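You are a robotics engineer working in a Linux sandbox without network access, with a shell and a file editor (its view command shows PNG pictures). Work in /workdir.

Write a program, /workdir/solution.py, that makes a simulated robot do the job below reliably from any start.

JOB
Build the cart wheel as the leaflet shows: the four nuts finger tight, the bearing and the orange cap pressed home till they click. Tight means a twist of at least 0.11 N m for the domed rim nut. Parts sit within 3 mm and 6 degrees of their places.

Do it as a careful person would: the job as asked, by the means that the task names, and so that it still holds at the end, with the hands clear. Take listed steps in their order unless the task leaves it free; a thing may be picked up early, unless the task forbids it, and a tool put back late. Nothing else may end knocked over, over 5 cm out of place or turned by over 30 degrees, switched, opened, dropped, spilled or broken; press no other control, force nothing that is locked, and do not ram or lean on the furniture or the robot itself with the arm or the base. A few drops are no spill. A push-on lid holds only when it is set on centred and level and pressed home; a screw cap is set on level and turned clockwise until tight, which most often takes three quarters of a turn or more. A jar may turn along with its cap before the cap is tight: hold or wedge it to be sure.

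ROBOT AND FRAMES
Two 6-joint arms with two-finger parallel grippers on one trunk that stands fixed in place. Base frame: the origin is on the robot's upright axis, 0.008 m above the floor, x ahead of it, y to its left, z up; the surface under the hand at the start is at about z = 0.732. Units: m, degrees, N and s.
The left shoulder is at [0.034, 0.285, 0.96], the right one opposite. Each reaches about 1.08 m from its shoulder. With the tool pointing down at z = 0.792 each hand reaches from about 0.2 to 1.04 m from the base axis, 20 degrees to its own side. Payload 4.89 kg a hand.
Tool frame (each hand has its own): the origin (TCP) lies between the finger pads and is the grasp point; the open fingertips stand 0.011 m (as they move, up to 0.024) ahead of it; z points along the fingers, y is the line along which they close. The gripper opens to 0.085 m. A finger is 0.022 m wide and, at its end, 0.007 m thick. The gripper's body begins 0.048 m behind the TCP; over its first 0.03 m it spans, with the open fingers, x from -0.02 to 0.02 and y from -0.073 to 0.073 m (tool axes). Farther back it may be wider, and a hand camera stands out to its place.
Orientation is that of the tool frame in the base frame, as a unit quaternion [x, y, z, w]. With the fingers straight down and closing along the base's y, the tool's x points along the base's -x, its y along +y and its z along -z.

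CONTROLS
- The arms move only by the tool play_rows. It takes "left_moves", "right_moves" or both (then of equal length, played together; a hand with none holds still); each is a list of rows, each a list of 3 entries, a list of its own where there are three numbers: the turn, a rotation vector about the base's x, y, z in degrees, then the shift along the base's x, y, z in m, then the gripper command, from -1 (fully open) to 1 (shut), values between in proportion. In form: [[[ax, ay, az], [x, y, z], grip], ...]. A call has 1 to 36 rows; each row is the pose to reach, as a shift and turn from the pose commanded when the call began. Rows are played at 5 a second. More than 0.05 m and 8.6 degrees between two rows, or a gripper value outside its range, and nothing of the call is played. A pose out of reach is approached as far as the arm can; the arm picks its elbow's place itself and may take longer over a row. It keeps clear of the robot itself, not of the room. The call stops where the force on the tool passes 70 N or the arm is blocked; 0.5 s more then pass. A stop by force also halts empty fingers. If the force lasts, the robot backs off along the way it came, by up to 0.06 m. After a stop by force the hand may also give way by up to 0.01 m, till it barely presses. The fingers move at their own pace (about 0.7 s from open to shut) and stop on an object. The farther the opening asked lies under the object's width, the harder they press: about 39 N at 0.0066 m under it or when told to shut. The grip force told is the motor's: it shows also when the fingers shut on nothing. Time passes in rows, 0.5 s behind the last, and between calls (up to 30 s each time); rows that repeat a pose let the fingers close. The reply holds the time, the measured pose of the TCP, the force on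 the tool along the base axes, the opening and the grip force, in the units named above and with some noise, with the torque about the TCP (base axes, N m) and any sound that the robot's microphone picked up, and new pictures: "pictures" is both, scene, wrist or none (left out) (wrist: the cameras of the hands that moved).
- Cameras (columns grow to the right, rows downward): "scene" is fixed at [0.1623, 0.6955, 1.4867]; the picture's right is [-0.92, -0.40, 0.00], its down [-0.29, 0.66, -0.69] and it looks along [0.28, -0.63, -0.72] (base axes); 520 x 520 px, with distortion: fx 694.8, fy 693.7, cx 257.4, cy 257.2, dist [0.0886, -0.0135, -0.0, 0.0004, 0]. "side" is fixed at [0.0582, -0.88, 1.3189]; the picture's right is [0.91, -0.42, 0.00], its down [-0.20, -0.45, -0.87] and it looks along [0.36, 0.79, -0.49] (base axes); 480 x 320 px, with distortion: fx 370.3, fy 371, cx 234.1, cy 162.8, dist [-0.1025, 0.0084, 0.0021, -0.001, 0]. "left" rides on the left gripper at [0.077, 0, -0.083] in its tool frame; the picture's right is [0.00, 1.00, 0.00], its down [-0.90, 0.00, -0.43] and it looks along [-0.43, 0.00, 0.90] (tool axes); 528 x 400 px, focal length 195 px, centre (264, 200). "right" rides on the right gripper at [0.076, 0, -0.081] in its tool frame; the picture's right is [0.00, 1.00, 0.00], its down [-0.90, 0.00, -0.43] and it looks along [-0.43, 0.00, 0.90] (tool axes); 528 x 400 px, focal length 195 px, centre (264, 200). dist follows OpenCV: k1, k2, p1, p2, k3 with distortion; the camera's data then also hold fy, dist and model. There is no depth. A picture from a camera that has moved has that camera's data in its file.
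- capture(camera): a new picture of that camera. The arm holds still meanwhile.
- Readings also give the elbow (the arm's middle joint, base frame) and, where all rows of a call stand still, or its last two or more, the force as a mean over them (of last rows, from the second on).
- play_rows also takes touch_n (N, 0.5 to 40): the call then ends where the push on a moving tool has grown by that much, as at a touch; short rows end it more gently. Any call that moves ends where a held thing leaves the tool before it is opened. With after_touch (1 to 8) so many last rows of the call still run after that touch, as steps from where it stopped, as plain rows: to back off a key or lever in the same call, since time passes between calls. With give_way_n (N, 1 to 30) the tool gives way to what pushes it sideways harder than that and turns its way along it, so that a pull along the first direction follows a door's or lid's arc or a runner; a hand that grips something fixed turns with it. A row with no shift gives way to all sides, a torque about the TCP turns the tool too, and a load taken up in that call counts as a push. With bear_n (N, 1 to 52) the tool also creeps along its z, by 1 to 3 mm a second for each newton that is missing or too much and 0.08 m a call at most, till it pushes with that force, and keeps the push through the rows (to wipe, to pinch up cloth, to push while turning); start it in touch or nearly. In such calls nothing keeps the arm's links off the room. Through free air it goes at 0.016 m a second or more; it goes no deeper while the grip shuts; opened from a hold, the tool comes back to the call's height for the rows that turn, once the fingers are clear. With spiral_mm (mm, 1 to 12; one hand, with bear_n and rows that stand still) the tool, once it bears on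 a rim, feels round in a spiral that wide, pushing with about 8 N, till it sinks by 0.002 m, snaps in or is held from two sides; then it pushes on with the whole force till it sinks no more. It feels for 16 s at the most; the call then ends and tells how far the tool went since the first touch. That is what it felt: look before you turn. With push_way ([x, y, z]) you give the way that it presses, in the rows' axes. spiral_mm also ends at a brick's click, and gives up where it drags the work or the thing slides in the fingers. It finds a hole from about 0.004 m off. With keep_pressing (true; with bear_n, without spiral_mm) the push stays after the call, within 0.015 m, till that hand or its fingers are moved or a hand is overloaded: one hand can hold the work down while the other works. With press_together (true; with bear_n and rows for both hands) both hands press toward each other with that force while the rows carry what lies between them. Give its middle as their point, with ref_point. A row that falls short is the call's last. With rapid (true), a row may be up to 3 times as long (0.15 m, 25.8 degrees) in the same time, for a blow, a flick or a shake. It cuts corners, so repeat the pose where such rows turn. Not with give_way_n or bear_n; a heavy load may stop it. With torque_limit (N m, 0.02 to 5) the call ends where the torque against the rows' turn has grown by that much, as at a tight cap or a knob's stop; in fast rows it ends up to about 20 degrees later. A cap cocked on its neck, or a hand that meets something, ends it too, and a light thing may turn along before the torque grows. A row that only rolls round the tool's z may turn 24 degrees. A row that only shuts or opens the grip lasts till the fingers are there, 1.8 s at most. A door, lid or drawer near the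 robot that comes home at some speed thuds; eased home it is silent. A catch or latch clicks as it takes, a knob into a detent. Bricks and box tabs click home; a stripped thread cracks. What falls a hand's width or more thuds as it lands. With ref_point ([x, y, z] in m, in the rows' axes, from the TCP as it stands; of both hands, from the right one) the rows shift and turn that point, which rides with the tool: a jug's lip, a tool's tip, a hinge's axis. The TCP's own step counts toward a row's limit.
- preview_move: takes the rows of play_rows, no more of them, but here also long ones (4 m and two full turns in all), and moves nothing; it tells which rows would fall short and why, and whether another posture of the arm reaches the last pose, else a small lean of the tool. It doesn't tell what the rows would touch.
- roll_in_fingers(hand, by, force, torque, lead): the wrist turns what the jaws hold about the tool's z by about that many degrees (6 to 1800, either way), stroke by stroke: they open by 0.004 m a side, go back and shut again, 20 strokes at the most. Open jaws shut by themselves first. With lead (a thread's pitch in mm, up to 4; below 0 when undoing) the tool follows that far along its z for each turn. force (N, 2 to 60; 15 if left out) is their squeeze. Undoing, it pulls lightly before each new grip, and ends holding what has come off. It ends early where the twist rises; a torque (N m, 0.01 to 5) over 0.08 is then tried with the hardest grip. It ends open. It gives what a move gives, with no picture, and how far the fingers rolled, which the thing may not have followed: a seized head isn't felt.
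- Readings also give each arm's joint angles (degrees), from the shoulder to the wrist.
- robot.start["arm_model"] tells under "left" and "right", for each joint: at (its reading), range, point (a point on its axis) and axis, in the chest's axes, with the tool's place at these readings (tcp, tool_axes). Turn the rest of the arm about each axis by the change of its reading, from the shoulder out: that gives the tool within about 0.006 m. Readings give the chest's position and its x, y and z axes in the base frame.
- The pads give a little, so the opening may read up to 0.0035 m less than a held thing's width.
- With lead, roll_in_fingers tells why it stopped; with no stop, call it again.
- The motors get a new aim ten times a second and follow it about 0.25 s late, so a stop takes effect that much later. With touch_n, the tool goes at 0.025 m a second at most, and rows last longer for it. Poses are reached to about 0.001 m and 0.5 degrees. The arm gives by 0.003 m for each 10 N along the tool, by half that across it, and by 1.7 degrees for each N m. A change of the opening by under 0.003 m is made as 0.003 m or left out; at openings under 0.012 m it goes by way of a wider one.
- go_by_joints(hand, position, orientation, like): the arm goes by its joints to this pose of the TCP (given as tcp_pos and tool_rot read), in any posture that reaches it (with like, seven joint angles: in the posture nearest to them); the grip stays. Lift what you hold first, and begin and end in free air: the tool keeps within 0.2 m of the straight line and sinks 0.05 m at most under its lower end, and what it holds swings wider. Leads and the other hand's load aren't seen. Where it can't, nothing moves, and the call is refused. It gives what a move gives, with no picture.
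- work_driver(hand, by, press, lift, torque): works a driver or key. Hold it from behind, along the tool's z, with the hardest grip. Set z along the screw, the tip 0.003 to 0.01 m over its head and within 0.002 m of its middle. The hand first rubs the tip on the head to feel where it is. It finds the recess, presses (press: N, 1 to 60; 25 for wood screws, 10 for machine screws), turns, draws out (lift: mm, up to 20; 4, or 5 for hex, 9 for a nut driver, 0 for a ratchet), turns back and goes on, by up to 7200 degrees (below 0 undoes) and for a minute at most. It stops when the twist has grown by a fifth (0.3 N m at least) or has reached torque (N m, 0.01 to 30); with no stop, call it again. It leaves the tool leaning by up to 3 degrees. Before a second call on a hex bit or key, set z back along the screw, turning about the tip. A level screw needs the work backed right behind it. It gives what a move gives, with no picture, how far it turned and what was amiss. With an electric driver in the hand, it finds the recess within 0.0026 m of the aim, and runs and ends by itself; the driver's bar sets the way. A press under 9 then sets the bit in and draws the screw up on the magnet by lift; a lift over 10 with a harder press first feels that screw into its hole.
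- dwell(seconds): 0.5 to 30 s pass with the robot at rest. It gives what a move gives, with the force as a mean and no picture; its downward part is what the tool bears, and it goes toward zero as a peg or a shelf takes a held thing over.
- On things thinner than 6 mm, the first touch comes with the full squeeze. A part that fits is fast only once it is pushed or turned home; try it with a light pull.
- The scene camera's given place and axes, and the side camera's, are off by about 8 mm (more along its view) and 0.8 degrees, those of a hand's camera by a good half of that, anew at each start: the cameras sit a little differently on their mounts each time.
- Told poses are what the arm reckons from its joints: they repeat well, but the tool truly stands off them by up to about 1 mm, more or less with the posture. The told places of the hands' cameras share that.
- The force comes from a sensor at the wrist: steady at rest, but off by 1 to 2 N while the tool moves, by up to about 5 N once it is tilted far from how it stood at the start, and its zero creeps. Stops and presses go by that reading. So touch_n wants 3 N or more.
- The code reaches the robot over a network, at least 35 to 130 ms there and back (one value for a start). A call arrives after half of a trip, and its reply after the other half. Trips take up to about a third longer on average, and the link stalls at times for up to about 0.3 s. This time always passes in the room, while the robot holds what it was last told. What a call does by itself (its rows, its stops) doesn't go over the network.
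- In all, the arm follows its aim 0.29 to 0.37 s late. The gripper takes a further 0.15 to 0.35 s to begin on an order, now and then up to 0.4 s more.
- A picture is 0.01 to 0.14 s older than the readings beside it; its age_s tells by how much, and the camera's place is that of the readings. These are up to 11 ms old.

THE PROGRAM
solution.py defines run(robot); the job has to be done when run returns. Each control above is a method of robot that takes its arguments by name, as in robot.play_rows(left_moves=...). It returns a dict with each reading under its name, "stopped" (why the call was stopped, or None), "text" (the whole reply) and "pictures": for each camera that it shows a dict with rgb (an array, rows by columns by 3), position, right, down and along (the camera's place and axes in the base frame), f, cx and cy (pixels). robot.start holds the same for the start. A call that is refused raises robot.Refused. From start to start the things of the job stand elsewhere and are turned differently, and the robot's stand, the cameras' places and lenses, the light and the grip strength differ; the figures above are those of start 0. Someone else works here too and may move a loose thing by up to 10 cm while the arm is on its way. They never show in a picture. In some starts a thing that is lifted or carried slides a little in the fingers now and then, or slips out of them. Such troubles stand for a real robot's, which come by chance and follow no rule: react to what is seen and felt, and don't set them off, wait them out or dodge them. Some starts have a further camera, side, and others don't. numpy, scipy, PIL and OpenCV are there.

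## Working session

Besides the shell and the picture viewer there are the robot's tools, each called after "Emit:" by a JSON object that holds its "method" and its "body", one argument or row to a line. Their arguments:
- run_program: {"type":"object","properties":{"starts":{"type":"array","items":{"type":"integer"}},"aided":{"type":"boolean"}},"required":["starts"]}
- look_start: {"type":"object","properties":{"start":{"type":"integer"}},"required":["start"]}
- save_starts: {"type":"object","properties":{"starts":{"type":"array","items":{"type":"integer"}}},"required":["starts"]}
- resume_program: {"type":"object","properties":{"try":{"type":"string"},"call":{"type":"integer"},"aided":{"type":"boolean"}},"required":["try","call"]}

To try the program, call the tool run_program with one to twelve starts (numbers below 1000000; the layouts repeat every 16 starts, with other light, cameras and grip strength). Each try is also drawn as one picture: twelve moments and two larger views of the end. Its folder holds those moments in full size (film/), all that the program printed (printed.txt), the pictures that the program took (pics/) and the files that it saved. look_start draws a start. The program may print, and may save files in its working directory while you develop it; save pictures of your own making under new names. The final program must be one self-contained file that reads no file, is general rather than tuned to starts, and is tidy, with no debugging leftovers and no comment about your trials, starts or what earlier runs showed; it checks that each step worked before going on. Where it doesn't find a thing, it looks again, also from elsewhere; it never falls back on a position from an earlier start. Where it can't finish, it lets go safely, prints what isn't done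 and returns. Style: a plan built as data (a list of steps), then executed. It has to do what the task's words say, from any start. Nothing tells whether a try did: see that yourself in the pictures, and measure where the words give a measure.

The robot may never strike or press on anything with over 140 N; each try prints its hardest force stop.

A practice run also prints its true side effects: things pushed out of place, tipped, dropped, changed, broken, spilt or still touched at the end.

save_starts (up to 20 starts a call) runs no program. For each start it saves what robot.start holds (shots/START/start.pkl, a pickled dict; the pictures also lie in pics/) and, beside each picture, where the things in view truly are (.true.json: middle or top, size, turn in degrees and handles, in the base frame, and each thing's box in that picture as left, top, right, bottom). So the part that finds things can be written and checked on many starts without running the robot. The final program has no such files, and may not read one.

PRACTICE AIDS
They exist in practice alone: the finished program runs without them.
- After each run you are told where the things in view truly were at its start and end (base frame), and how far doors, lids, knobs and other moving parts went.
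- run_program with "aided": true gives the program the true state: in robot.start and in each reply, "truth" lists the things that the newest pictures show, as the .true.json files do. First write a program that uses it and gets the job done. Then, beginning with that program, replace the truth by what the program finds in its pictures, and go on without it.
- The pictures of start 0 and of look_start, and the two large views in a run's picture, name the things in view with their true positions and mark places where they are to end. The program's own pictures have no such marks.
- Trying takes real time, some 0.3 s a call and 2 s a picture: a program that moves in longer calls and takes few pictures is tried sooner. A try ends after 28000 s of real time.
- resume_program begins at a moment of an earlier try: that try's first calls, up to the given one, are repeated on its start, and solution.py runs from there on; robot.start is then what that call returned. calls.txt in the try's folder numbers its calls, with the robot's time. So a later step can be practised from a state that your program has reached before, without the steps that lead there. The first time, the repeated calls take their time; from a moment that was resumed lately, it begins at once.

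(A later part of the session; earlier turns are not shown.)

```bash
cd /workdir; cat > dev/mont.py <<'E'
import sys
from PIL import Image, ImageDraw
run=sys.argv[1]; ns=sys.argv[3:]
ims=[]
import glob
for n in ns:
    f=glob.glob(f'runs/{run}/pics/{int(n):03d}_*.png')[0]
    im=Image.open(f).convert('RGB')
    c=im.crop((164,40,364,220)).resize((500,450),Image.LANCZOS)
    ImageDraw.Draw(c).text((5,5),n,fill=(255,0,0))
    ims.append(c)
W=3
M=Image.new('RGB',(500*W,450*((len(ims)+W-1)//W)))
for i,c in enumerate(ims): M.paste(c,(500*(i%W),450*(i//W)))
M.save(sys.argv[2])
E
python3 dev/mont.py 065_start5003 dev/m1.png 259 276 277 278 299 355 358 651 652
```

```text
(no output)
```

View /workdir/dev/m1.png

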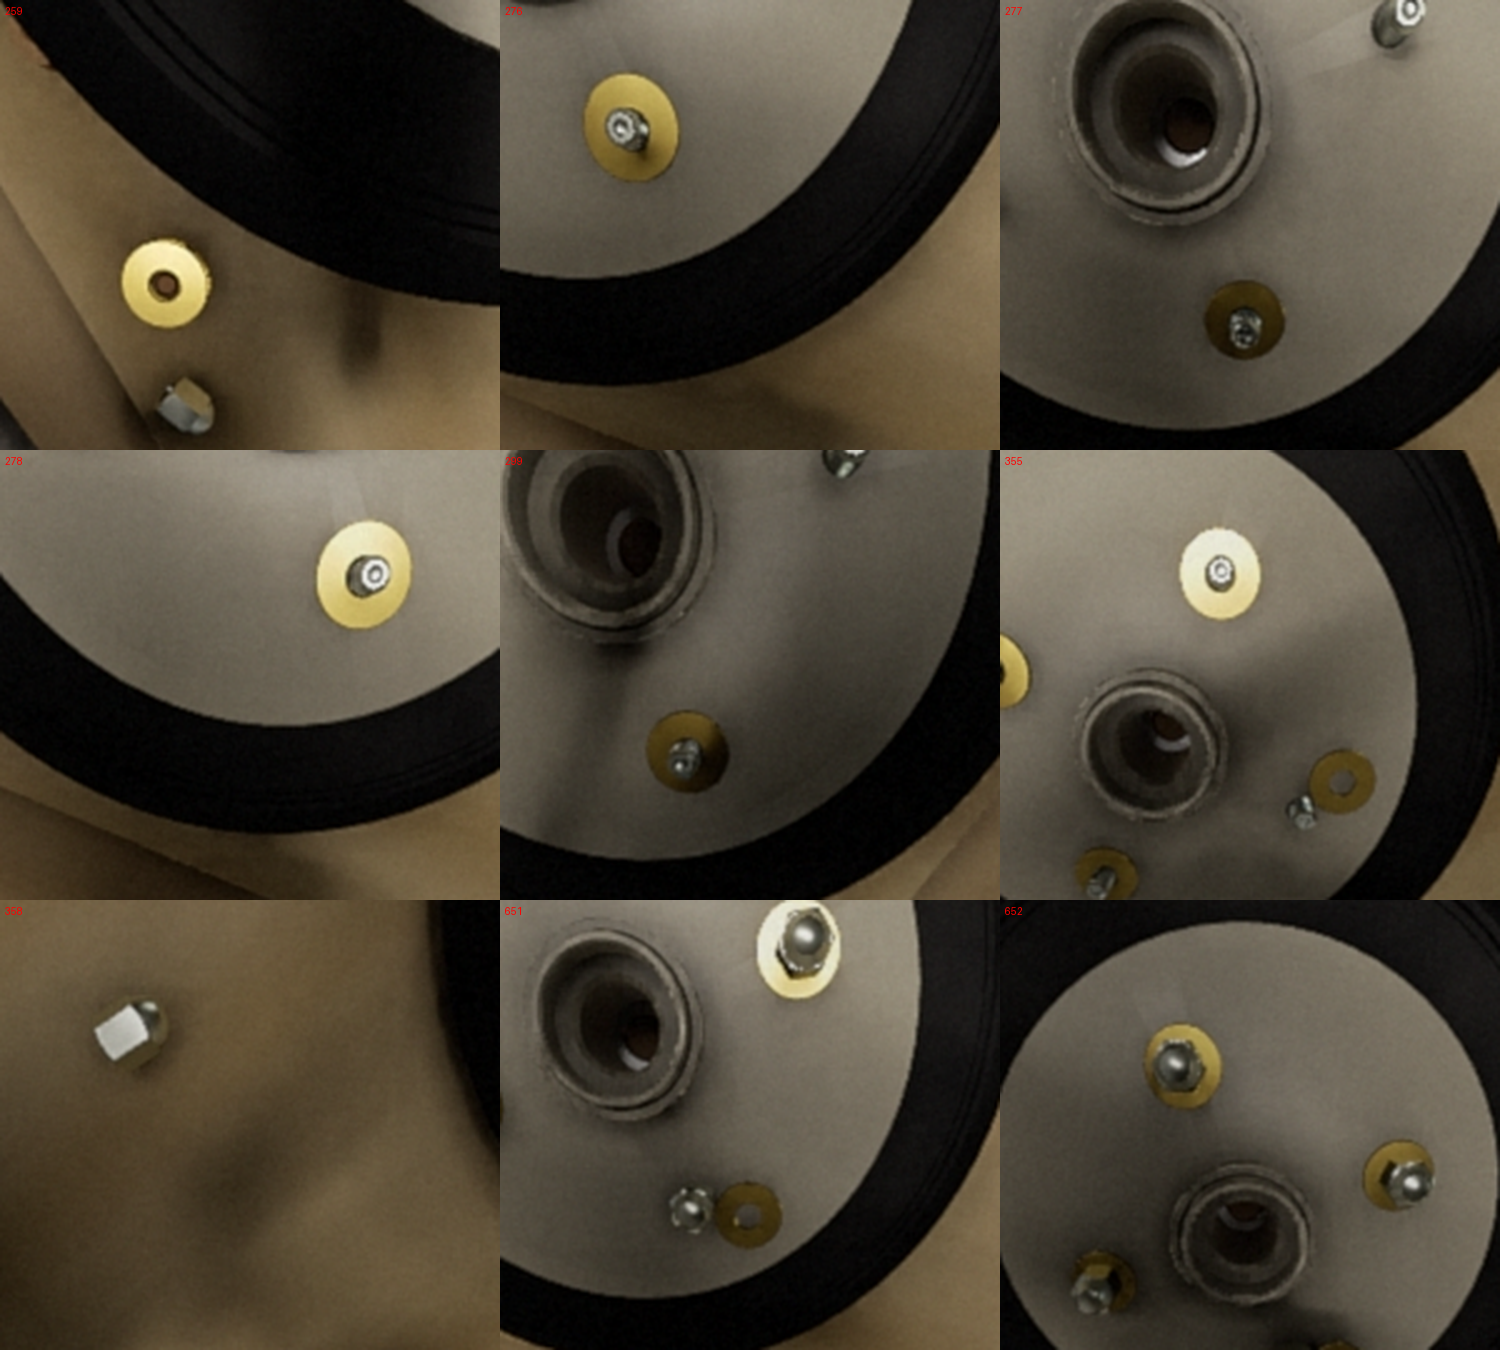

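```bash
cd /workdir; sed -i 's/c=im.crop((164,40,364,220))/import os; B=eval(os.environ.get("B","(164,40,364,220)")); c=im.crop(B)/' dev/mont.py; B="(84,0,444,324)" python3 dev/mont.py 065_start5003 dev/m1.png 282 283 284 299 300 301 324 326 327; cat runs/065_start5010/printed.txt; ls runs/065_start5010/pics | grep -v json | tr '\n' ' '; echo; cat runs/065_start5009/printed.txt; ls runs/065_start5009/pics | grep -v json | tr '\n' ' '; ls runs/065_start5009
```

```text
the washer slipped out of the fingers
the nut slipped out of the fingers
The wheel is built.
000_left.png 000_right.png 000_scene.png 000_side.png 005_right.png 006_right.png 007_right.png 009_right.png 010_right.png 013_right.png 015_right.png 017_right.png 020_right.png 022_right.png 024_right.png 027_right.png 036_left.png 038_left.png 041_left.png 043_left.png 045_left.png 048_left.png 050_left.png 053_left.png 054_left.png 055_left.png 058_left.png 059_left.png 060_left.png 065_right.png 067_right.png 068_right.png 070_right.png 072_right.png 073_right.png 075_right.png 078_right.png 080_right.png 083_right.png 085_right.png 088_right.png 090_right.png 093_right.png 094_right.png 095_right.png 098_right.png 099_right.png 100_right.png 102_right.png 104_right.png 105_right.png 107_right.png 108_right.png 110_right.png 112_right.png 113_right.png 114_right.png 131_right.png 132_right.png 133_right.png 135_right.png 137_right.png 138_right.png 154_right.png 155_right.png 156_right.png 158_right.png 161_right.png 163_right.png 165_right.png 170_left.png 171_left.png 172_left.png 195_right.png 196_right.png 197_right.png 200_right.png 201_right.png 202_right.png 217_right.png 218_right.png 220_right.png 222_right.png 223_right.png 224_right.png 239_right.png 240_right.png 241_right.png 246_right.png 247_right.png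 248_right.png 263_right.png 264_right.png 266_right.png 268_right.png 269_right.png 270_right.png 274_right.png 275_right.png 276_right.png 281_right.png 282_right.png 283_right.png 285_right.png 287_right.png 288_right.png 289_right.png 304_right.png 305_right.png 306_right.png 311_right.png 312_right.png 313_right.png 328_right.png 329_right.png 330_right.png 334_right.png 336_right.png 337_right.png 339_right.png 340_right.png 341_right.png 343_right.png 345_right.png 346_right.png 347_right.png 363_right.png 364_right.png 365_right.png 426_right.png 427_right.png 428_right.png 444_right.png 445_right.png 446_right.png 496_right.png 497_right.png 499_right.png 509_right.png 510_right.png 511_right.png 513_right.png 515_right.png 516_right.png 517_right.png 533_right.png 534_right.png 535_right.png 586_right.png 587_right.png 588_right.png 604_right.png 605_right.png 606_right.png 619_right.png 620_right.png 621_right.png 625_right.png 626_right.png 627_right.png 677_right.png 678_right.png 679_right.png 681_right.png 682_right.png 683_right.png 698_right.png 699_right.png 700_right.png 719_right.png 720_right.png 721_right.png 
the face plate slipped out of the fingers
stopped in row 1 (right hand): the force on the tool passed its limit at 146 N (the readings are from after the stop); the commanded pose is now the measured one
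The wheel is built.
000_left.png 000_right.png 000_scene.png 000_side.png 005_right.png 006_right.png 007_right.png 009_right.png 010_right.png 013_right.png 015_right.png 017_right.png 020_right.png 022_right.png 024_right.png 027_right.png 036_left.png 038_left.png 041_left.png 043_left.png 045_left.png 048_left.png 050_left.png 053_left.png 054_left.png 055_left.png 058_left.png 059_left.png 060_left.png 065_right.png 067_right.png 068_right.png 070_right.png 072_right.png 073_right.png 076_right.png 078_right.png 081_right.png 083_right.png 086_right.png 088_right.png 091_right.png 093_right.png 095_right.png 096_right.png 098_right.png 099_right.png 101_right.png 103_right.png 104_right.png 105_right.png 108_right.png 109_right.png 110_right.png 112_right.png 114_right.png 115_right.png 131_right.png 132_right.png 133_right.png 136_right.png 137_right.png 138_right.png 154_right.png 155_right.png 156_right.png 159_right.png 160_right.png 161_right.png 178_right.png 179_right.png 180_right.png 182_right.png 184_right.png 187_right.png 189_right.png 193_left.png 194_left.png 196_left.png 198_left.png 199_left.png 200_left.png 223_right.png 224_right.png 225_right.png 227_right.png 228_right.png 229_right.png 242_right.png 244_right.png 245_right.png 247_right.png 248_right.png 249_right.png 251_right.png 252_right.png 253_right.png 269_right.png 270_right.png 271_right.png 273_right.png 274_right.png 275_right.png 289_right.png 290_right.png 291_right.png 293_right.png 295_right.png 296_right.png 300_right.png 301_right.png 302_right.png 306_right.png 307_right.png 309_right.png 324_right.png 325_right.png 326_right.png 330_right.png 331_right.png 332_right.png 347_right.png 348_right.png 349_right.png 354_right.png 355_right.png 356_right.png 371_right.png 372_right.png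 373_right.png 377_right.png 378_right.png 379_right.png 381_right.png 382_right.png 383_right.png 399_right.png 400_right.png 401_right.png 453_right.png 454_right.png 455_right.png 457_right.png 460_right.png 461_right.png 462_right.png 477_right.png 478_right.png 479_right.png 532_right.png 533_right.png 534_right.png 551_right.png 552_right.png 553_right.png 568_right.png 569_right.png 570_right.png 622_right.png 623_right.png 624_right.png 639_right.png 640_right.png 641_right.png 691_right.png 692_right.png 693_right.png 695_right.png 696_right.png 697_right.png 713_right.png 714_right.png 715_right.png 728_right.png 729_right.png 730_right.png 744_right.png 745_right.png 746_right.png 766_right.png 767_right.png 768_right.png calls.txt
film
film.png
pics
printed.txt
solution.py
```

View /workdir/dev/m1.png

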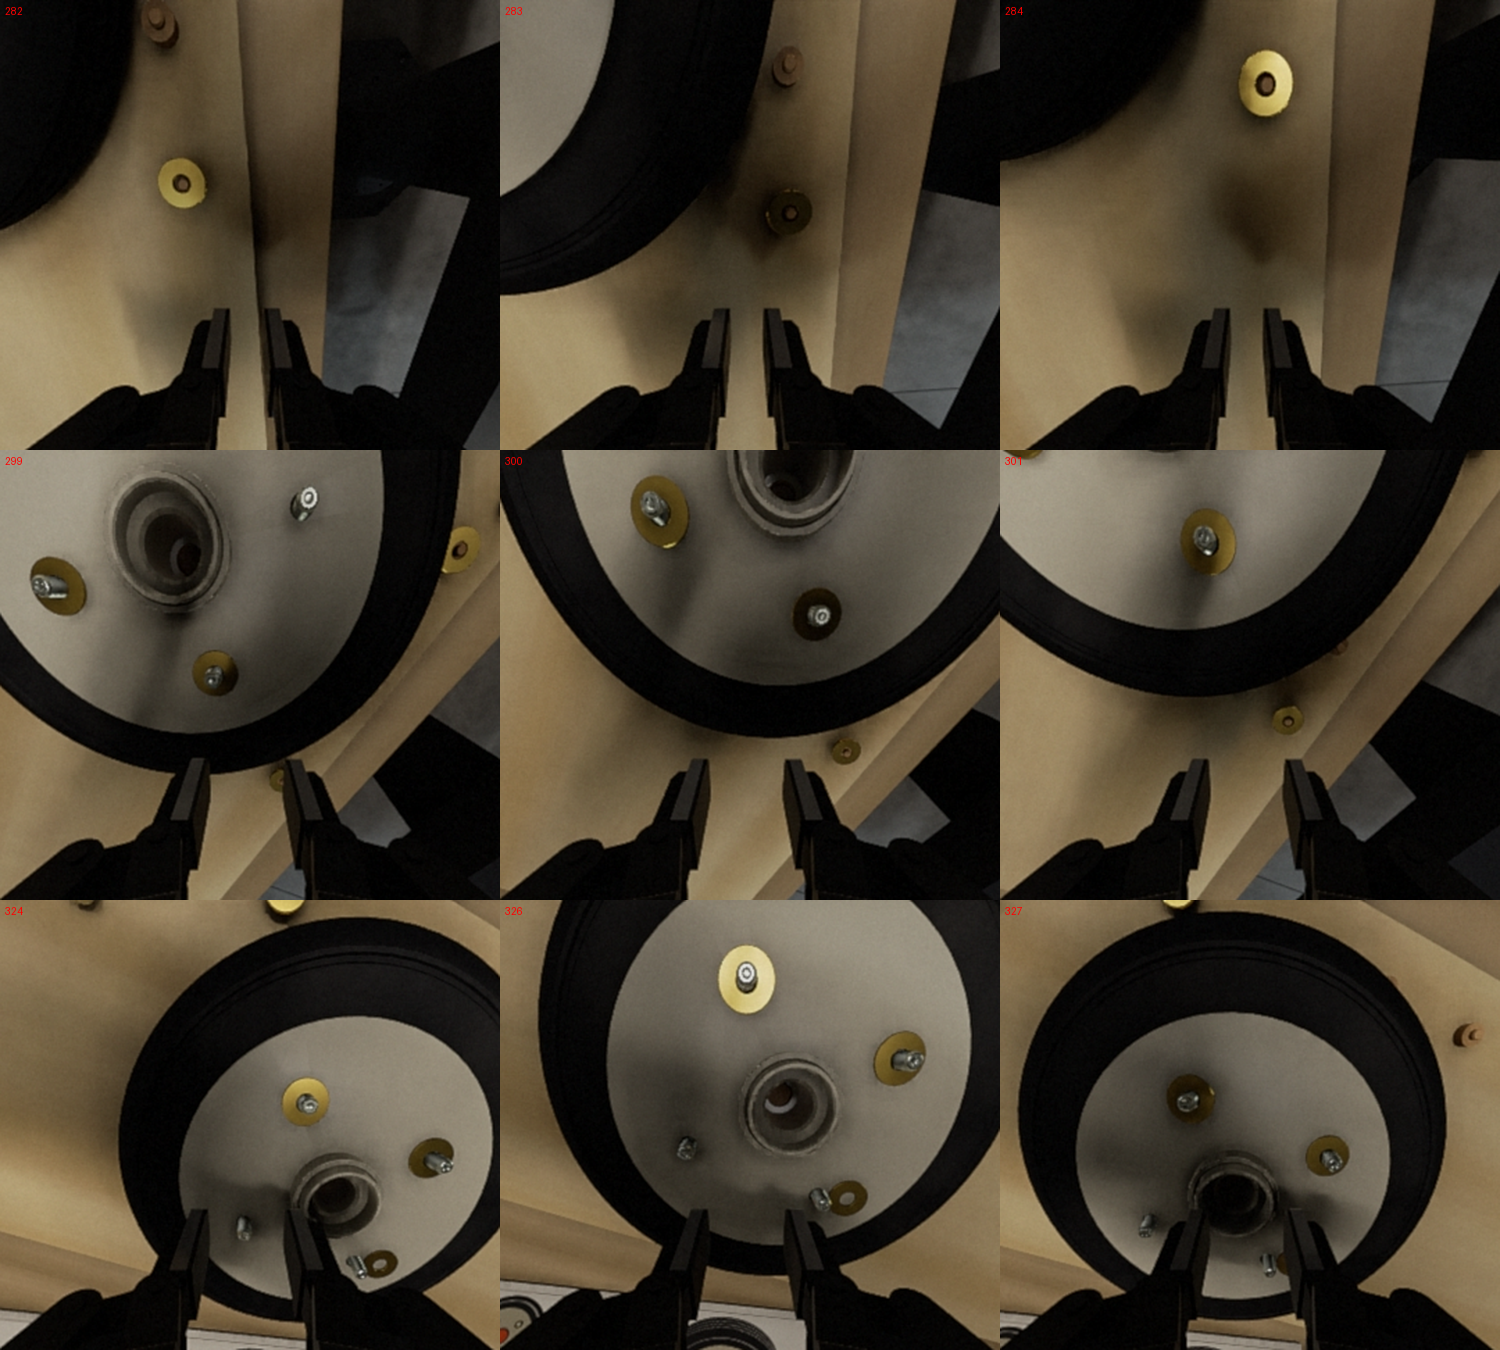

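```bash
cd /workdir; B="(84,0,444,324)" python3 dev/mont.py 065_start5010 dev/m1.png 239 241 263 264 266 274 304 306 336;  B="(44,0,484,396)" python3 dev/mont.py 065_start5009 dev/m2.png 228 242 244 247 251 269 289 293 300; cat dev/build.sh; ls dev/*.py | head -50; ls src; sed -n 225,300p runs/065_start5009/calls.txt | awk '{printf "%s %s %s | ", $1,$2,$4}'
```

```text
#!/bin/bash
# build.sh [final | 'washer=0.5,nut=0.3']
cd /workdir; cat src/*.py > solution.py
if [ "$1" != final ]; then cat dev/tail.py >> solution.py; [ -z "$1" ] || sed "s/{DROPS}/dict($1)/" dev/stress.py >> solution.py; fi
python3 -m py_compile solution.py && wc -l solution.py
dev/base.py
dev/collect.py
dev/ds.py
dev/e1.py
dev/e2.py
dev/e3.py
dev/e4.py
dev/e5.py
dev/ed.py
dev/endviews.py
dev/exp1.py
dev/exp2.py
dev/exp3.py
dev/exp4.py
dev/exp5.py
dev/exp6.py
dev/exp7.py
dev/exp8.py
dev/exp_bearing.py
dev/exp_block.py
dev/exp_plate.py
dev/exp_under.py
dev/final_055.py
dev/final_064.py
dev/final_065.py
dev/held.py
dev/jumps.py
dev/lay.py
dev/lib.py
dev/mont.py
dev/nuts.py
dev/res.py
dev/res2.py
dev/ring.py
dev/slips.py
dev/stands.py
dev/stress.py
dev/t1.py
dev/t10.py
dev/t11.py
dev/t12.py
dev/t13.py
dev/t14.py
dev/t15.py
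dev/t16.py
dev/t17.py
dev/t18.py
dev/t19.py
dev/t2.py
dev/t20.py
a_head.py
b_vision.py
c_looks.py
d_arm.py
e_bench.py
f_job.py
225 367.9 play_rows | 226 370.0 play_rows | 227 371.7 play_rows | 228 373.0 play_rows | 229 373.2 preview_move | 230 374.9 play_rows | 231 376.6 play_rows | 232 378.3 play_rows | 233 378.9 preview_move | 234 381.0 play_rows | 235 382.7 play_rows | 236 384.4 play_rows | 237 385.8 preview_move | 238 389.2 play_rows | 239 391.1 play_rows | 240 393.2 play_rows | 241 394.7 play_rows | 242 396.0 play_rows | 243 396.1 preview_move | 244 400.0 play_rows | 245 402.1 play_rows | 246 405.4 play_rows | 247 406.3 play_rows | 248 406.5 preview_move | 249 408.6 play_rows | 250 410.3 play_rows | 251 412.0 play_rows | 252 412.5 preview_move | 253 414.0 play_rows | 254 415.7 play_rows | 255 417.4 play_rows | 256 419.6 play_rows | 257 421.9 play_rows | 258 422.1 preview_move | 259 424.2 play_rows | 260 425.9 play_rows | 261 427.6 play_rows | 262 429.8 play_rows | 263 432.2 play_rows | 264 432.4 preview_move | 265 434.9 play_rows | 266 436.6 play_rows | 267 438.3 play_rows | 268 439.7 preview_move | 269 441.8 play_rows | 270 443.7 play_rows | 271 445.8 play_rows | 272 446.9 play_rows | 273 448.2 play_rows | 274 448.3 preview_move | 275 451.4 play_rows | 276 453.4 play_rows | 277 458.3 play_rows | 278 459.6 play_rows | 279 460.7 play_rows | 280 460.9 preview_move | 281 463.0 play_rows | 282 464.7 play_rows | 283 466.4 play_rows | 284 469.8 play_rows | 285 472.1 play_rows | 286 472.4 preview_move | 287 474.9 play_rows | 288 476.6 play_rows | 289 478.3 play_rows | 290 479.7 preview_move | 291 482.0 play_rows | 292 483.9 play_rows | 293 486.0 play_rows | 294 487.5 play_rows | 295 488.8 play_rows | 296 488.9 preview_move | 297 492.4 play_rows | 298 494.4 play_rows | 299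 500.6 play_rows | 300 501.9 play_rows | 
```

View /workdir/dev/m1.png

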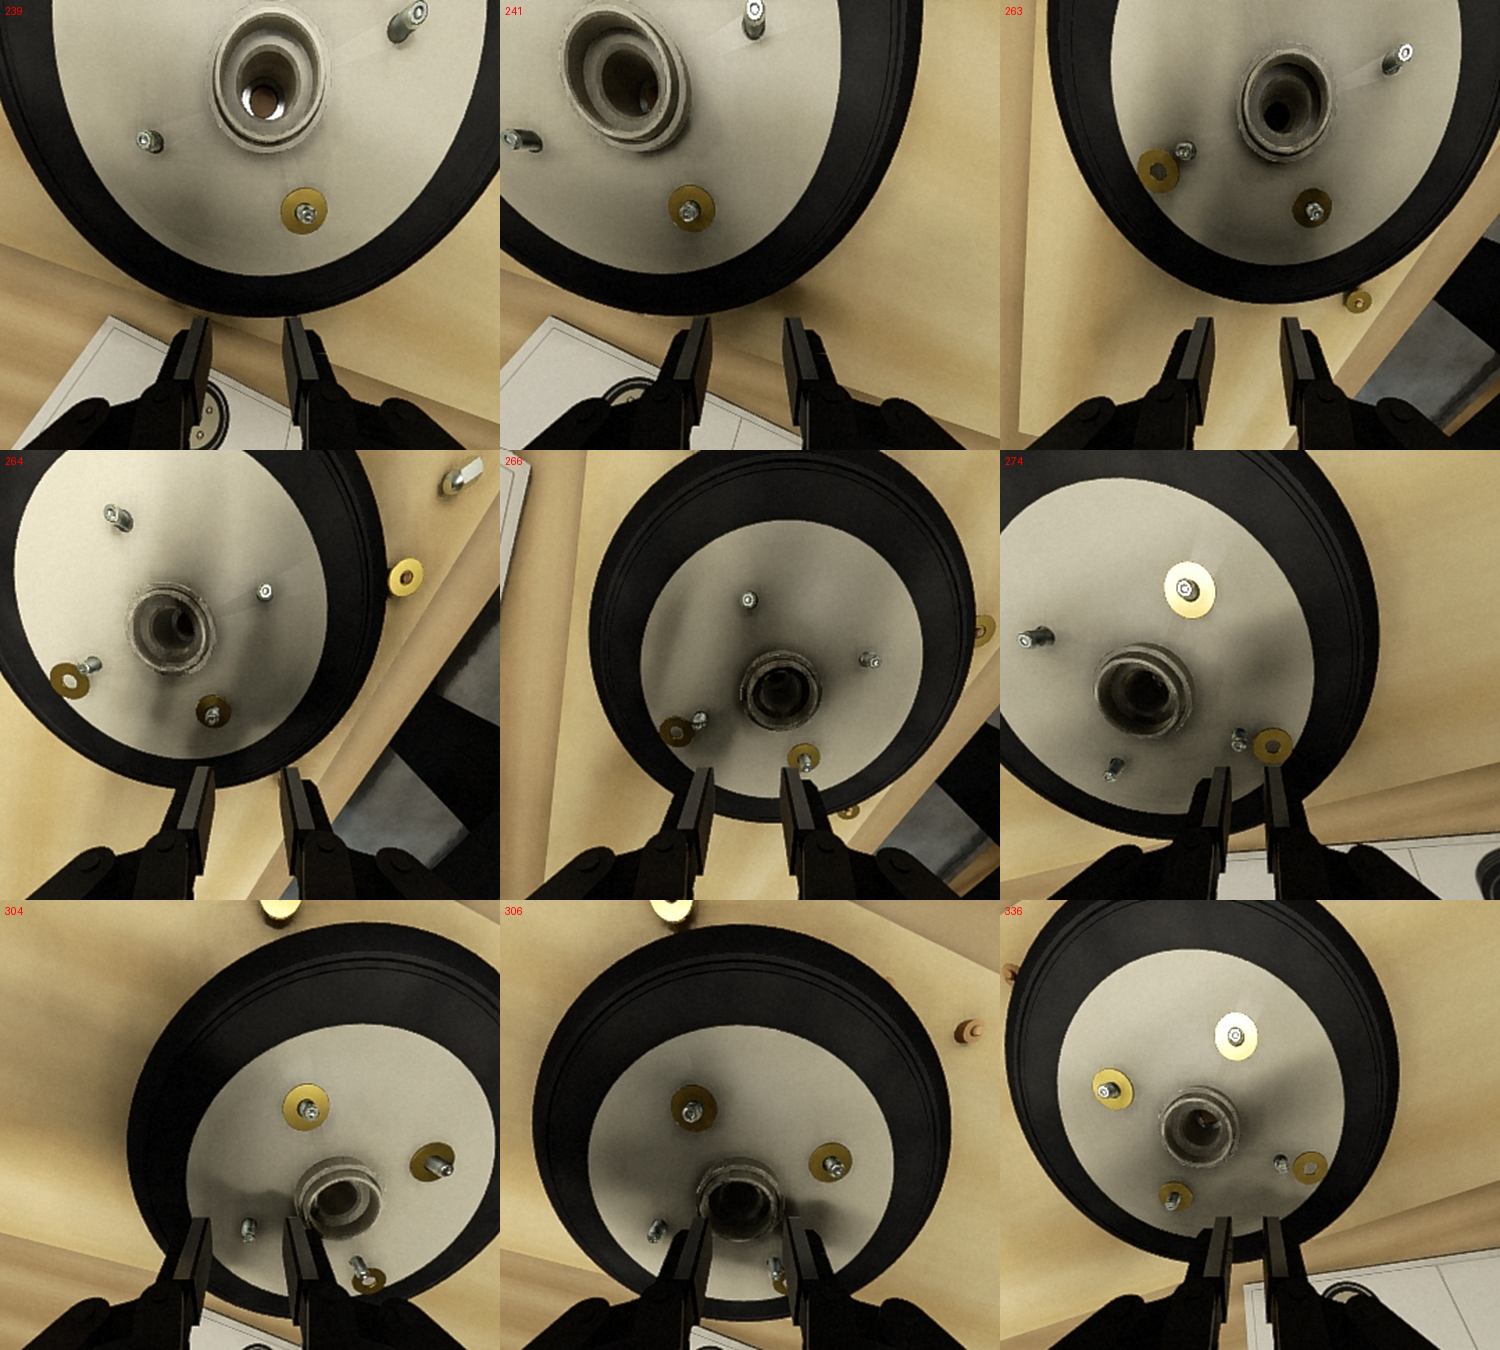

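View /workdir/dev/m2.png

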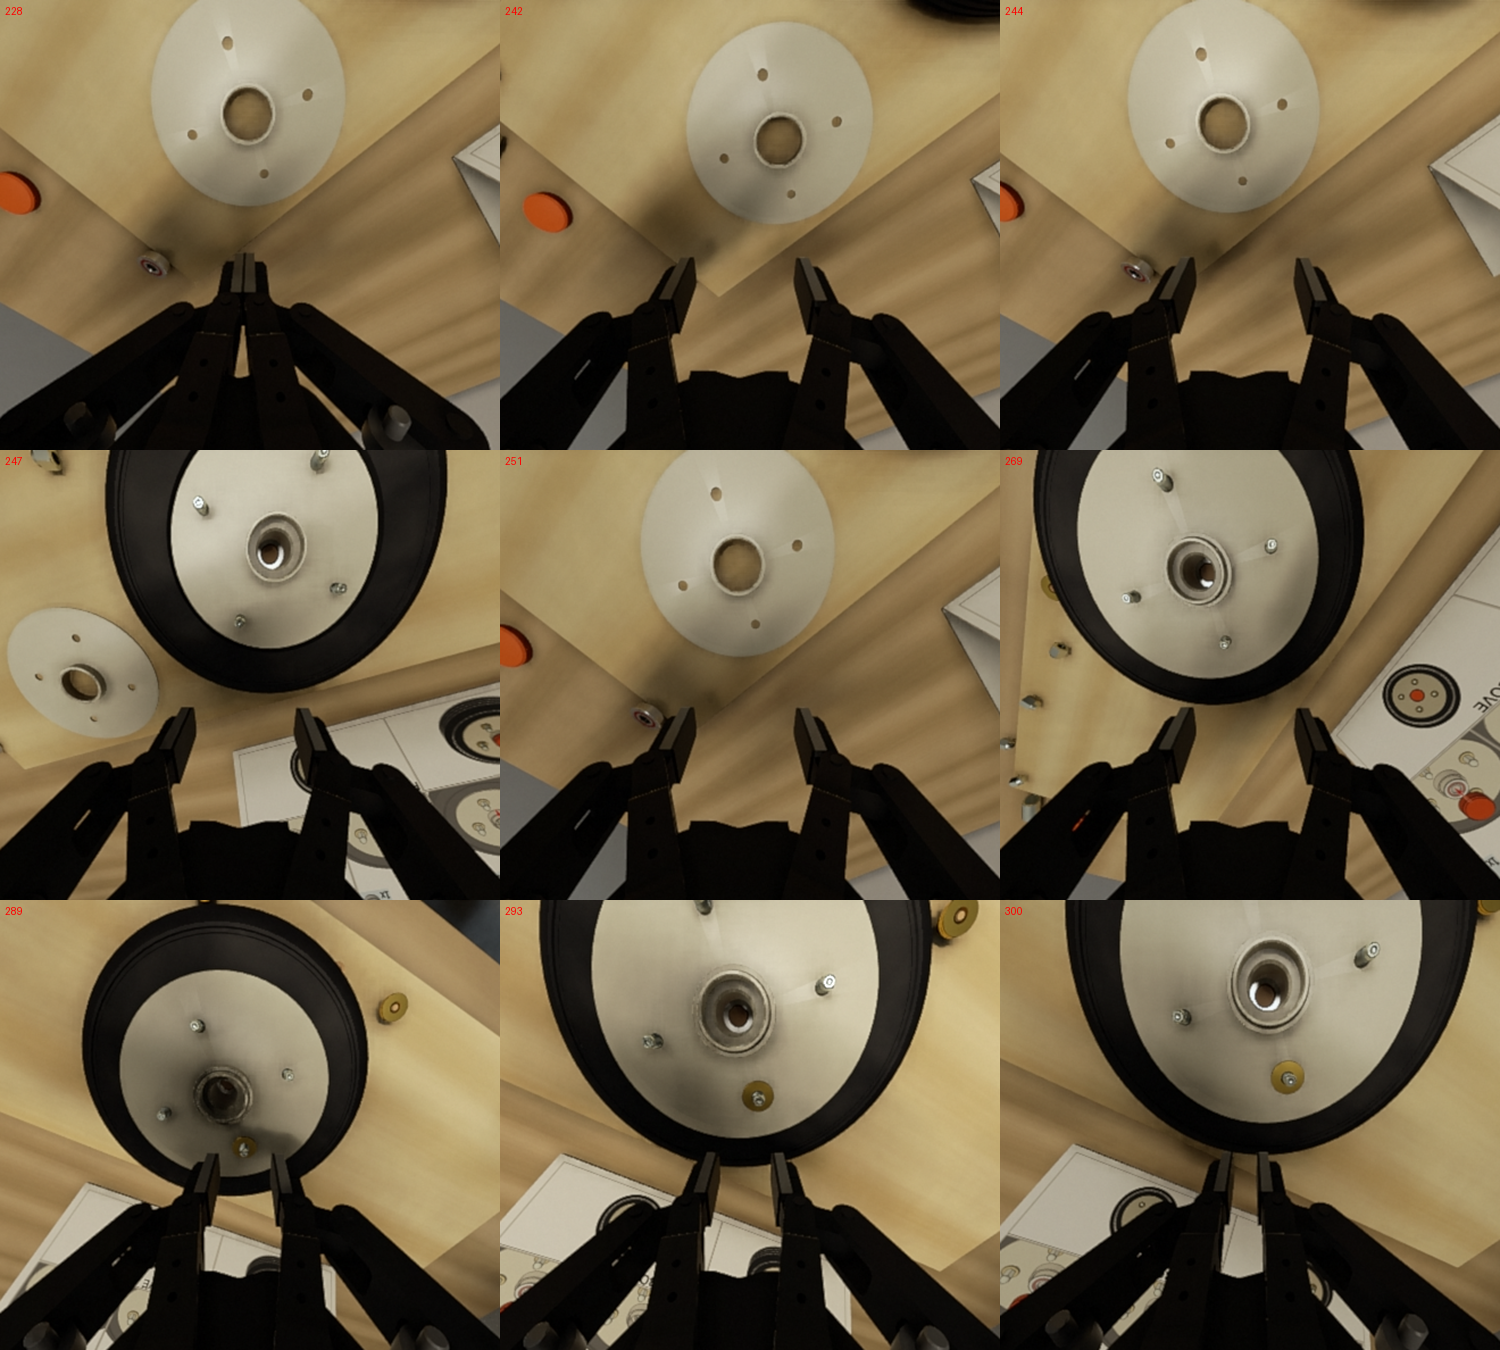

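```bash
cd /workdir; cat dev/exp_bearing.py; echo ------; cat dev/res2.py | head -60; echo ------; cat dev/tail.py; echo -----; cat dev/ed.py; echo -----; cat src/e_bench.py; grep -n "WASHER\|NUT\b\|STUD_TOP\|PLATE_TOP" src/a_head.py src/c_looks.py | head -30; sed -n 296,325p runs/065_start5003/calls.txt | awk '{printf "%s %s %s | ", $1,$2,$4}'
```

```text
def _tilt(arm):
    t = _true("bearing", arm.place); return t["tilt"] if t else -1
def _trial(job, k, rng, out):
    arm, bench = job.fitter, job.bench
    job.measure_wheel()
    job.fetch(BEARING)
    off = heading(rng.uniform(0, 360)) * rng.uniform(0.0005, 0.0012)
    place, axes = job.offer(arm, bench.centre + off + HUB_TOP * Z, cost=lambda place, axes: job.off_gap(axes))
    d = lambda: (place[2] - arm.place[2]) * 1e3
    job.insert(arm, place, axes, 0.006, 0, tries=0)
    rec = [f"{d():.1f}/{_tilt(arm)}"]
    how = "ABCD"[k % 4]
    for _ in range(2):
        if d() < 4.5:
            if how == "A": arm.play([arm.aim] * 4, bear_n=6, spiral_mm=3)
            if how == "B": arm.play([arm.aim] * 4, bear_n=3, spiral_mm=2)
            if how == "D": arm.play([arm.aim] * 4, bear_n=2, spiral_mm=2)
            if how == "C":
                p0 = arm.place - 0.0012 * Z
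                arm.play([(p0 + 0.0012 * np.sin(np.pi * i / 24) * heading(45. * i), axes) for i in range(25)])
                arm.lower(at_height(p0, place[2] - 0.006), axes, 0.003, force=3)
            rec.append(f"{d():.1f}/{_tilt(arm)}")
    if d() >= 4.5 and len(rec) > 1:
        arm.lower(at_height(arm.place, place[2] - 0.006), axes, 0.003, force=3); rec.append(f"L{d():.1f}/{_tilt(arm)}")
    print(_S["n"], how, *rec, file=out)
    arm.rise(0.012, step=0.002)
    job.park(arm)
def _exp(job):
    rng = np.random.default_rng(1); out = open("exp.txt", "w", buffering=1)
    for k in range(40):
        try:
            job.recover(); _trial(job, k, rng, out)
        except Trouble as t: print(_S["n"], "T", t, file=out)
Job._exp = _exp
PLAN[9:] = [("t", Job.fit_tube), ("e", Job._exp)]
------
import sys,numpy as np,glob
for f in sorted(glob.glob(f'/workdir/runs/{sys.argv[1]}_start*/res.txt')):
    L=[l.split() for l in open(f)]; print(f,[' '.join(l)[:40] for l in L if l[0]=='T'][:5])
    A=np.array([[float(x) for x in l] for l in L if l[0]!='T'])
    for lean in np.unique(A[:,0]):
        B=A[A[:,0]==lean]
        print(lean,'touch %.1f'%np.median(B[:,7]),*[n+':'+' '.join(f"{v:g}={int(B[B[:,j]==v,5].sum())}/{(B[:,j]==v).sum()}" for v in np.unique(B[:,j])) for j,n in ((1,'press'),(2,'dx'),(3,'off'),(4,'shut'))],sep=' | ')
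------


# ---------------------------------------------------------------- development logging
import sys, time, pickle, traceback
np.set_printoptions(precision=1, suppress=True, linewidth=220)
_LOG = open("log.txt", "w", buffering=1)
_S = dict(n=0, t=0, truth={}, job=None, pics={}, last=[])
def _say(*a): print(f"{_S['n']:4d} {_S['t']:6.1f}", *a, file=_LOG)
def _mm(p):
    j = _S["job"]
    return (j.bench.in_board(np.array(p)) if j and j.bench else np.array(p)) * 1e3
def _true(name, p):
    c = [t for t in _S["last"] if name.split()[-1] == t["name"].split()[-1]]
    return min(c, key=lambda t: np.linalg.norm(np.array(t["centre"]) - p), default=None)
def _part(p):
    t = _true(p.kind.name, p.foot)
    e = "" if t is None else f" err={(p.foot - at_height(t['centre'], t['foot_top_z'][0])) * 1e3} dyaw={wrap(angle_of(p.axes[:, 0]) - t['yaw']):.0f} tilt={t['tilt']}"
    return f"<{p.kind.name.split()[-1]}{' lying' * p.lying} {_mm(p.foot).round()} lean={np.linalg.norm(swing(Z, p.axes[:, 2])):.0f} s={p.score:.2f}{e}>"
class _Robot:
    def __init__(s, robot): s.r = robot; s.start = robot.start; s.Refused = robot.Refused
    def preview_move(s, **k):
        r = s.r.preview_move(**k); _S["n"] += 1
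        if "every row" not in r["text"]: _say("      preview", r["text"][:130])
        return r
    def roll_in_fingers(s, **k):
        r = s.r.roll_in_fingers(**k); _S["n"] += 1; _say("  roll", _mm(r["right_tcp_pos"]), r["right_grip_width"], r["text"][:200].replace("\n", " ")); return r
    def play_rows(s, **k):
        side = "left" if "left_moves" in k else "right"
        r = s.r.play_rows(**k); _S["n"] += 1; _S["t"] = r["t"]; _S["last"] = r.get("truth") or _S["last"]
        f, names = sys._getframe(3), []
        while f and len(names) < 2:
            if not f.f_code.co_name.startswith(("_", "<")): names.append(f.f_code.co_name)
            f = f.f_back
        extra = [l.split("): ")[-1][:110 if "spiral_mm" in k else 40] for l in r["text"].split("\n") if not l.startswith(("left_", "right_", "chest", "t:")) and "joints allow" not in l and "so far" not in l and "pics/" not in l]
        p = np.array(r[side + "_tcp_pos"]); arm = getattr(_S["job"], side); held = ""
        if arm.load and r.get("truth"):
            t = _true(arm.load.part.kind.name, p)
            if t:
                R = Rotation.from_quat(r[side + "_tool_rot"]).as_matrix()
                held = f"held{((np.array(t['centre']) - p) @ R - arm.load.carried().mean(0)) * 1e3} tilt={t['tilt']}"
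        _say("    ", "<".join(names), side[0], len(k[side + "_moves"]), _mm(p), "F", np.array(r[side + "_wrist_force"]).round(), f"Tz={r[side + '_wrist_torque'][2]} w={r[side + '_grip_width'] * 1e3:.1f}/{r[side + '_grasp_force']:.0f}", held, *extra, "PIC" * bool(r["pictures"]))
        if r["pictures"]:
            pic = dict(r["pictures"][side]); pic["rgb"] = cv2.imencode(".png", pic["rgb"])[1]
            with open("shots.pkl", "ab") as f: pickle.dump((_S["n"], pic, arm.mount, arm.wood, r.get("truth"), _S["job"].bench and (_S["job"].bench.centre, _S["job"].bench.stud_turn)), f)
        return r
def _wrap(name, show):
    f = getattr(Job, name)
    def _g(self, *a, **k):
        r = f(self, *a, **k); _say("  " + name, show(self, r, *a)); return r
    setattr(Job, name, _g)
def _wheel(j, *a):
    t = _true("rim", j.bench.centre)
    return f"{j.bench.centre * 1e3} {j.bench.stud_turn:.1f} " + (f"err {(j.bench.centre - t['centre'] + 0.038 * Z) * 1e3} {wrap(j.bench.stud_turn - t['yaw'] - 45, 90):.1f}" if t else "")
_wrap("inspect", lambda j, r, *a: " ".join(map(_part, r)))
_seen = []
def _new(j, r, *a):
    new = [p for p in j.bench.loose if p not in _seen]; _seen.extend(new)
    return " ".join(_part(p).split(" lean")[0] + f" {p.score:.2f}>" for p in new)
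_wrap("survey", _new)
_wrap("find_big", lambda j, r, *a: _part(r))
_wrap("choose_grasp", lambda j, r, arm, p: f"rough={r.rough} lean={np.linalg.norm(arm.lean_and_roll(r.place, r.axes)[0]):.0f} roll={arm.lean_and_roll(r.place, r.axes)[1]:.0f} open={r.opening * 1e3:.0f}")
_wrap("take", lambda j, r, arm, p: f"{r} {arm.width * 1e3:.1f}")
_wrap("insert", lambda j, r, *a: f"{r * 1e3:.1f} of {a[3] * 1e3:.1f}")
_wrap("feel_height", lambda j, r, *a: f"{(r - j.bench.centre[2]) * 1e3:.1f}")
_wrap("calibrate", lambda j, r, arm: f"{r[0] * 1e3} {arm.mount * 1e3}")
_wrap("measure_studs", _wheel)
_wrap("slide", lambda *a: "")
_init = Job.__init__
def _newinit(self, robot): _init(self, robot); _S["job"] = self
Job.__init__ = _newinit
def carry_out(job, action, *arguments):
    name = action.__name__
    for job.setbacks in range(TRIES):
        _say("STEP", name, *[getattr(a, "name", a) for a in arguments])
        try:
            job.recover(); getattr(Job, name)(job, *arguments); return True
        except Trouble as trouble:
            _say("TROUBLE", name, trouble); _S.setdefault("tr", []).append(f"{_S['n']}:" + str(trouble).replace("the ", "")[:34] + ";")
    return False
_run = run
def run(robot):
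    try: _run(_Robot(robot)); _say("END", f"cpu={time.process_time():.0f}"); print(*_S.get("tr", []))
    except Exception: _say("CRASH", traceback.format_exc()[-700:]); print("CRASH")
-----
import glob
def sub(old,new,count=1):
    hits=[f for f in sorted(glob.glob('/workdir/src/*.py'))+['/workdir/dev/tail.py'] if old in open(f).read()]
    assert len(hits)==1 and (open(hits[0]).read().count(old)==count), (hits,old[:80])
    s=open(hits[0]).read(); open(hits[0],'w').write(s.replace(old,new))
def redef(name,new):
    "replace a def (function or method) by name"
    import re
    hits=[]
    for f in sorted(glob.glob('/workdir/src/*.py')):
        s=open(f).read()
        for m in re.finditer(rf'^( *)def {name}\(.*?\n(?:\1 .*\n|\n(?=\n*\1 ))*',s,re.M): hits.append((f,s,m))
    assert len(hits)==1,(name,len(hits))
    f,s,m=hits[0]; new=new.strip('\n')
    open(f,'w').write(s[:m.start()]+new+'\n'+s[m.end():] if new else s[:m.start()]+s[m.end():].lstrip('\n'))
-----


class Bench:
    """What is known of the board, the wheel on it and the loose parts around it."""

    def __init__(self, centre):
        self.centre, self.stud_turn = centre, 45.0
        self.board, self.board_axes = centre, np.eye(3)
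        self.loose, self.pegs, self.blocked = [], [], []
        self.fitted, self.on_studs = [], [[] for _ in range(4)]

    def align(self, shots, about):
        """Take the board's turn from its edges; it is near one of the given turns."""
        turns = np.add.outer(about, np.arange(-1.2, 1.25, 0.1)).ravel()
        turn = max(turns, key=lambda turn: agreement(shots, lambda _: board_outline(self.board, turn)))
        self.board_axes = rotation(turn * Z)

    def follow(self, centre):
        """Note the wheel's place; if that is off by more than its play, the board has moved with all that is on it."""
        self.centre = at_height(centre, self.board[2])
        shift = self.centre - self.board
        if np.linalg.norm(shift) > 0.004:
            for part in self.loose + [part.under for part in self.loose if part.under]:
                part.foot = part.foot + shift * (part.foot[2] > self.board[2] - BOARD_THICKNESS / 2)
            self.board, self.pegs = self.centre, [peg + shift for peg in self.pegs]

    def on_board(self, x, y, z=0.0):
        return self.board + self.board_axes @ [x, y, z]

    def in_board(self, points):
        return (points - self.board) @ self.board_axes

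    def small_parts(self):
        return [part for part in self.loose if part.kind not in BIG]

    def stud(self, index):
        return self.centre + STUD_CIRCLE * heading(self.stud_turn + 90 * index)

    def levels(self, point, within):
        """Heights of the surfaces that reach to within this distance of a point, the highest first."""
        beyond_board = (abs(self.in_board(point)[:2]) - BOARD_HALF).max()
        beyond_wheel = apart(point, self.centre) - (TYRE.radius if TYRE in self.fitted else DRUM_RADIUS)
        beyond_plate = apart(point, self.centre) - PLATE.radius if PLATE in self.fitted else np.inf
        beyond_hub = apart(point, self.centre) - COLLAR_RADIUS if PLATE in self.fitted else np.inf
        edges = np.inf, beyond_hub, beyond_plate, beyond_wheel, beyond_board, -np.inf
        heights = HUB_TOP, PLATE_TOP, TYRE_TOP, 0, -BOARD_THICKNESS
        return [self.board[2] + height for height, inner, outer in zip(heights, edges, edges[1:])
                if inner > -within and outer < within]

    def looks_on(self, level):
        """The looks of the parts that may be loose on a level; on the face plate, steel shows by its glints."""
        on_plate = PLATE in self.fitted and abs(level - self.board[2] - PLATE_TOP) < 0.001
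        return [look for look in LOOKS if (on_plate or look.cue != "glints")
                and not all(look.kind in self.fitted + kinds for kinds in self.on_studs)]

    def in_peg_row(self, point, within):
        x, y, _ = self.in_board(point)
        return abs(x - PEG_ROW) < within and abs(y) < PEG_ROW_HALF

    def on_peg(self, part):
        return part.kind is WASHER and abs(part.foot[2] - self.board[2] - PEG_SEAT) < 0.003 and not part.leans()

    def raised(self, part):
        return part.foot[2] > self.board[2] + 0.005

    def was_blocked(self, point, within):
        """Whether a hand has met something unseen near this point."""
        return any(apart(point, place) < within for place in self.blocked)

    def in_tyres_way(self, part):
        """Whether the tyre would cover a small part or wall it in."""
        reach = TYRE.radius + (0.018 if part.kind is WASHER else 0.04)
        return part.kind not in BIG and apart(part.foot, self.centre) < reach

    def may_hold(self, part):
        """Whether a loose part can be here: not off the table, on the leaflet, in a bigger part or on its seat."""
        x, y, _ = self.in_board(part.foot)
        on_leaflet = x > 0.2 and abs(y) < 0.35 and part.kind in (CAP, BEARING)
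        hidden = any(apart(part.foot, big.foot) < big.kind.radius + 0.003 for big in self.loose if big.kind is PLATE)
        seats = [(self.stud(k), 0.008) for k in range(4)]
        if part.kind not in (BEARING, CAP):
            seats.append((self.centre, 0.03))
        seated = any(apart(part.foot, seat) < radius for seat, radius in seats)
        return x > TABLE_EDGE and not (on_leaflet or hidden or seated or self.in_wheel(part))

    def in_wheel(self, part):
        low = part.foot[2] < self.centre[2] + 0.04
        return part.kind is not TYRE and low and apart(part.foot, self.centre) < PLATE.radius

    def stances(self, kind, near):
        """How a big part may rest about here, as (lean, feet): flat, or with one side up on the wheel."""
        feet = grid(at_height(near, self.board[2]), (0.2, 0.2, 0), 0.004)
        yield np.zeros(3), feet
        feet = feet[apart(feet, self.centre) < TYRE.radius + PLATE.radius]
        for bearing, lean, level in itertools.product(range(0, 360, 30), (0, 10, 20, 30), (0, DRUM_TOP, HUB_TOP)):
            sector = feet[abs(wrap(angle_of((feet - self.centre).T) - bearing)) < 18]
            if len(sector) and (lean or level):
                yield lean * heading(bearing + 90), sector + (level + kind.radius * np.sin(np.radians(lean))) * Z

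    def obstacles(self, but=None):
        """Rounded blocks in the board's frame: x, y, half length, half width, rounding, top."""
        blocks = [(0, 0, 2, 2, 0, -BOARD_THICKNESS - 0.001), (0, 0, *BOARD_HALF, 0, -0.001)]
        blocks += [(0.6, 0, 0.41 - 0.015 * k, 0.35, 0, 0.04 * (k + 1)) for k in range(7)]
        posts = [(self.centre, PLATE.radius, PLATE_TOP - 0.001 if PLATE in self.fitted else 0.004),
                 (self.centre, TYRE.radius if TYRE in self.fitted else DRUM_RADIUS, TYRE_TOP - 0.001),
                 (self.centre, COLLAR_RADIUS, HUB_TOP + 0.006), *[(peg, 0.007, 0.017) for peg in self.pegs]]
        for k, kinds in enumerate(self.on_studs):
            posts.append((self.stud(k), 0.0075, 0.078) if NUT in kinds else (self.stud(k), 0.004, STUD_TOP))
            posts += [(self.stud(k), WASHER.radius, PLATE_TOP + 0.001)] * (WASHER in kinds)
        posts = [post for post in posts if but is None or apart(post[0], but.foot) > 0.004]
        for part in self.loose:
            if part is not but:
                points = part.points() - part.foot
                posts.append((part.foot, apart(points, 0).max(), points[:, 2].max()))
        for foot, radius, height in posts:
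            x, y, z = self.in_board(foot)
            blocks.append((x, y, 0, 0, radius, z + height))
        return np.array(blocks)

    def gaps(self, points, blocks):
        """For each point and block: how far the point is beside it, and how far under its top."""
        local = self.in_board(points)[:, None]
        beside = np.linalg.norm(np.maximum(abs(local[..., :2] - blocks[:, :2]) - blocks[:, 2:4], 0), axis=2)
        return beside - blocks[:, 4], blocks[:, 5] - local[..., 2]

    def room(self, points, blocks):
        """The least level gap between the points and whatever stands higher than they."""
        beside, under = self.gaps(points, blocks)
        return beside[under > 0].min(initial=1.0)

    def safe_height(self, body, place, axes, blocks):
        """The lowest height of the TCP at which the body keeps well clear of all."""
        beside, under = self.gaps(place + body @ axes.T, blocks)
        return place[2] + under[beside < 0.025].max() + 0.014
src/c_looks.py:17:WASHER = Kind("washer", 0.0115, 0.0022, -0.0002, (0.0204, 0.024), 0.029, 0.0192)
src/c_looks.py:18:NUT = Kind("nut", 0.0066, 0.017, 0.002, (0.0105, 0.0205), 0.023)
src/c_looks.py:26:DRUM_RADIUS, DRUM_TOP, PLATE_TOP, HUB_TOP = 0.0727, 0.0557, 0.0588, 0.076
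src/c_looks.py:27:STUD_CIRCLE, STUD_TOP, THREAD_PITCH = 0.054, 0.0711, 0.00125
src/c_looks.py:30:WASHER_FLAT = 22.5  # degrees from one of the washer's eight corners to the middle of a side
src/c_looks.py:31:WASHER_PINCH = 0.0201  # a harder grip squeezes a flat washer out from under the pads
src/c_looks.py:56:        return np.linalg.norm(swing(Z, self.axes[:, 2])) > {TYRE: 2.5, PLATE: 2.5, WASHER: 18}.get(self.kind, 9)
src/c_looks.py:87:    Look(NUT, True, "grey", 0.0125, 15, 0.7, lambda x, y, r: (abs(y) < 4) & (r < 8.8), range(0, 180, 20), shift=0.001),
src/c_looks.py:88:    Look(NUT, False, "grey", 0.016, 13, 0.68, lambda x, y, r: (r < 4.4) + 0.3 * (r < 7)),
src/c_looks.py:89:    Look(NUT, True, "glints", 0.008, 15, 0.68, lambda x, y, r: (abs(y) < 7) & (r < 10), range(0, 180, 20)),
src/c_looks.py:90:    Look(NUT, False, "glints", 0.01, 13, 0.72, lambda x, y, r: r < 7.5),
src/c_looks.py:94:    Look(WASHER, False, "brass", 0.0022, 17, 0.75, lambda x, y, r: (r > 4.3) & (r < 11.5), may_lean=True),
src/c_looks.py:95:    Look(WASHER, False, "mirror", 0.0022, 17, 0.8, lambda x, y, r: (r > 4.3) & (r < 11.5), may_lean=True),
src/c_looks.py:161:    if look.kind is NUT and look.lying and dome_lead(shots, place, axes) < 0:
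296 513.3 preview_move | 297 516.8 play_rows | 298 518.9 play_rows | 299 520.2 play_rows | 300 521.5 play_rows | 301 522.6 play_rows | 302 522.7 preview_move | 303 524.8 play_rows | 304 526.5 play_rows | 305 528.2 play_rows | 306 530.2 play_rows | 307 532.4 play_rows | 308 532.5 preview_move | 309 534.6 play_rows | 310 536.3 play_rows | 311 538.0 play_rows | 312 538.6 preview_move | 313 540.7 play_rows | 314 542.4 play_rows | 315 544.1 play_rows | 316 545.1 preview_move | 317 547.0 play_rows | 318 548.7 play_rows | 319 551.5 play_rows | 320 552.4 play_rows | 321 553.9 play_rows | 322 555.1 play_rows | 323 555.3 preview_move | 324 558.6 play_rows | 325 560.9 play_rows | 
```

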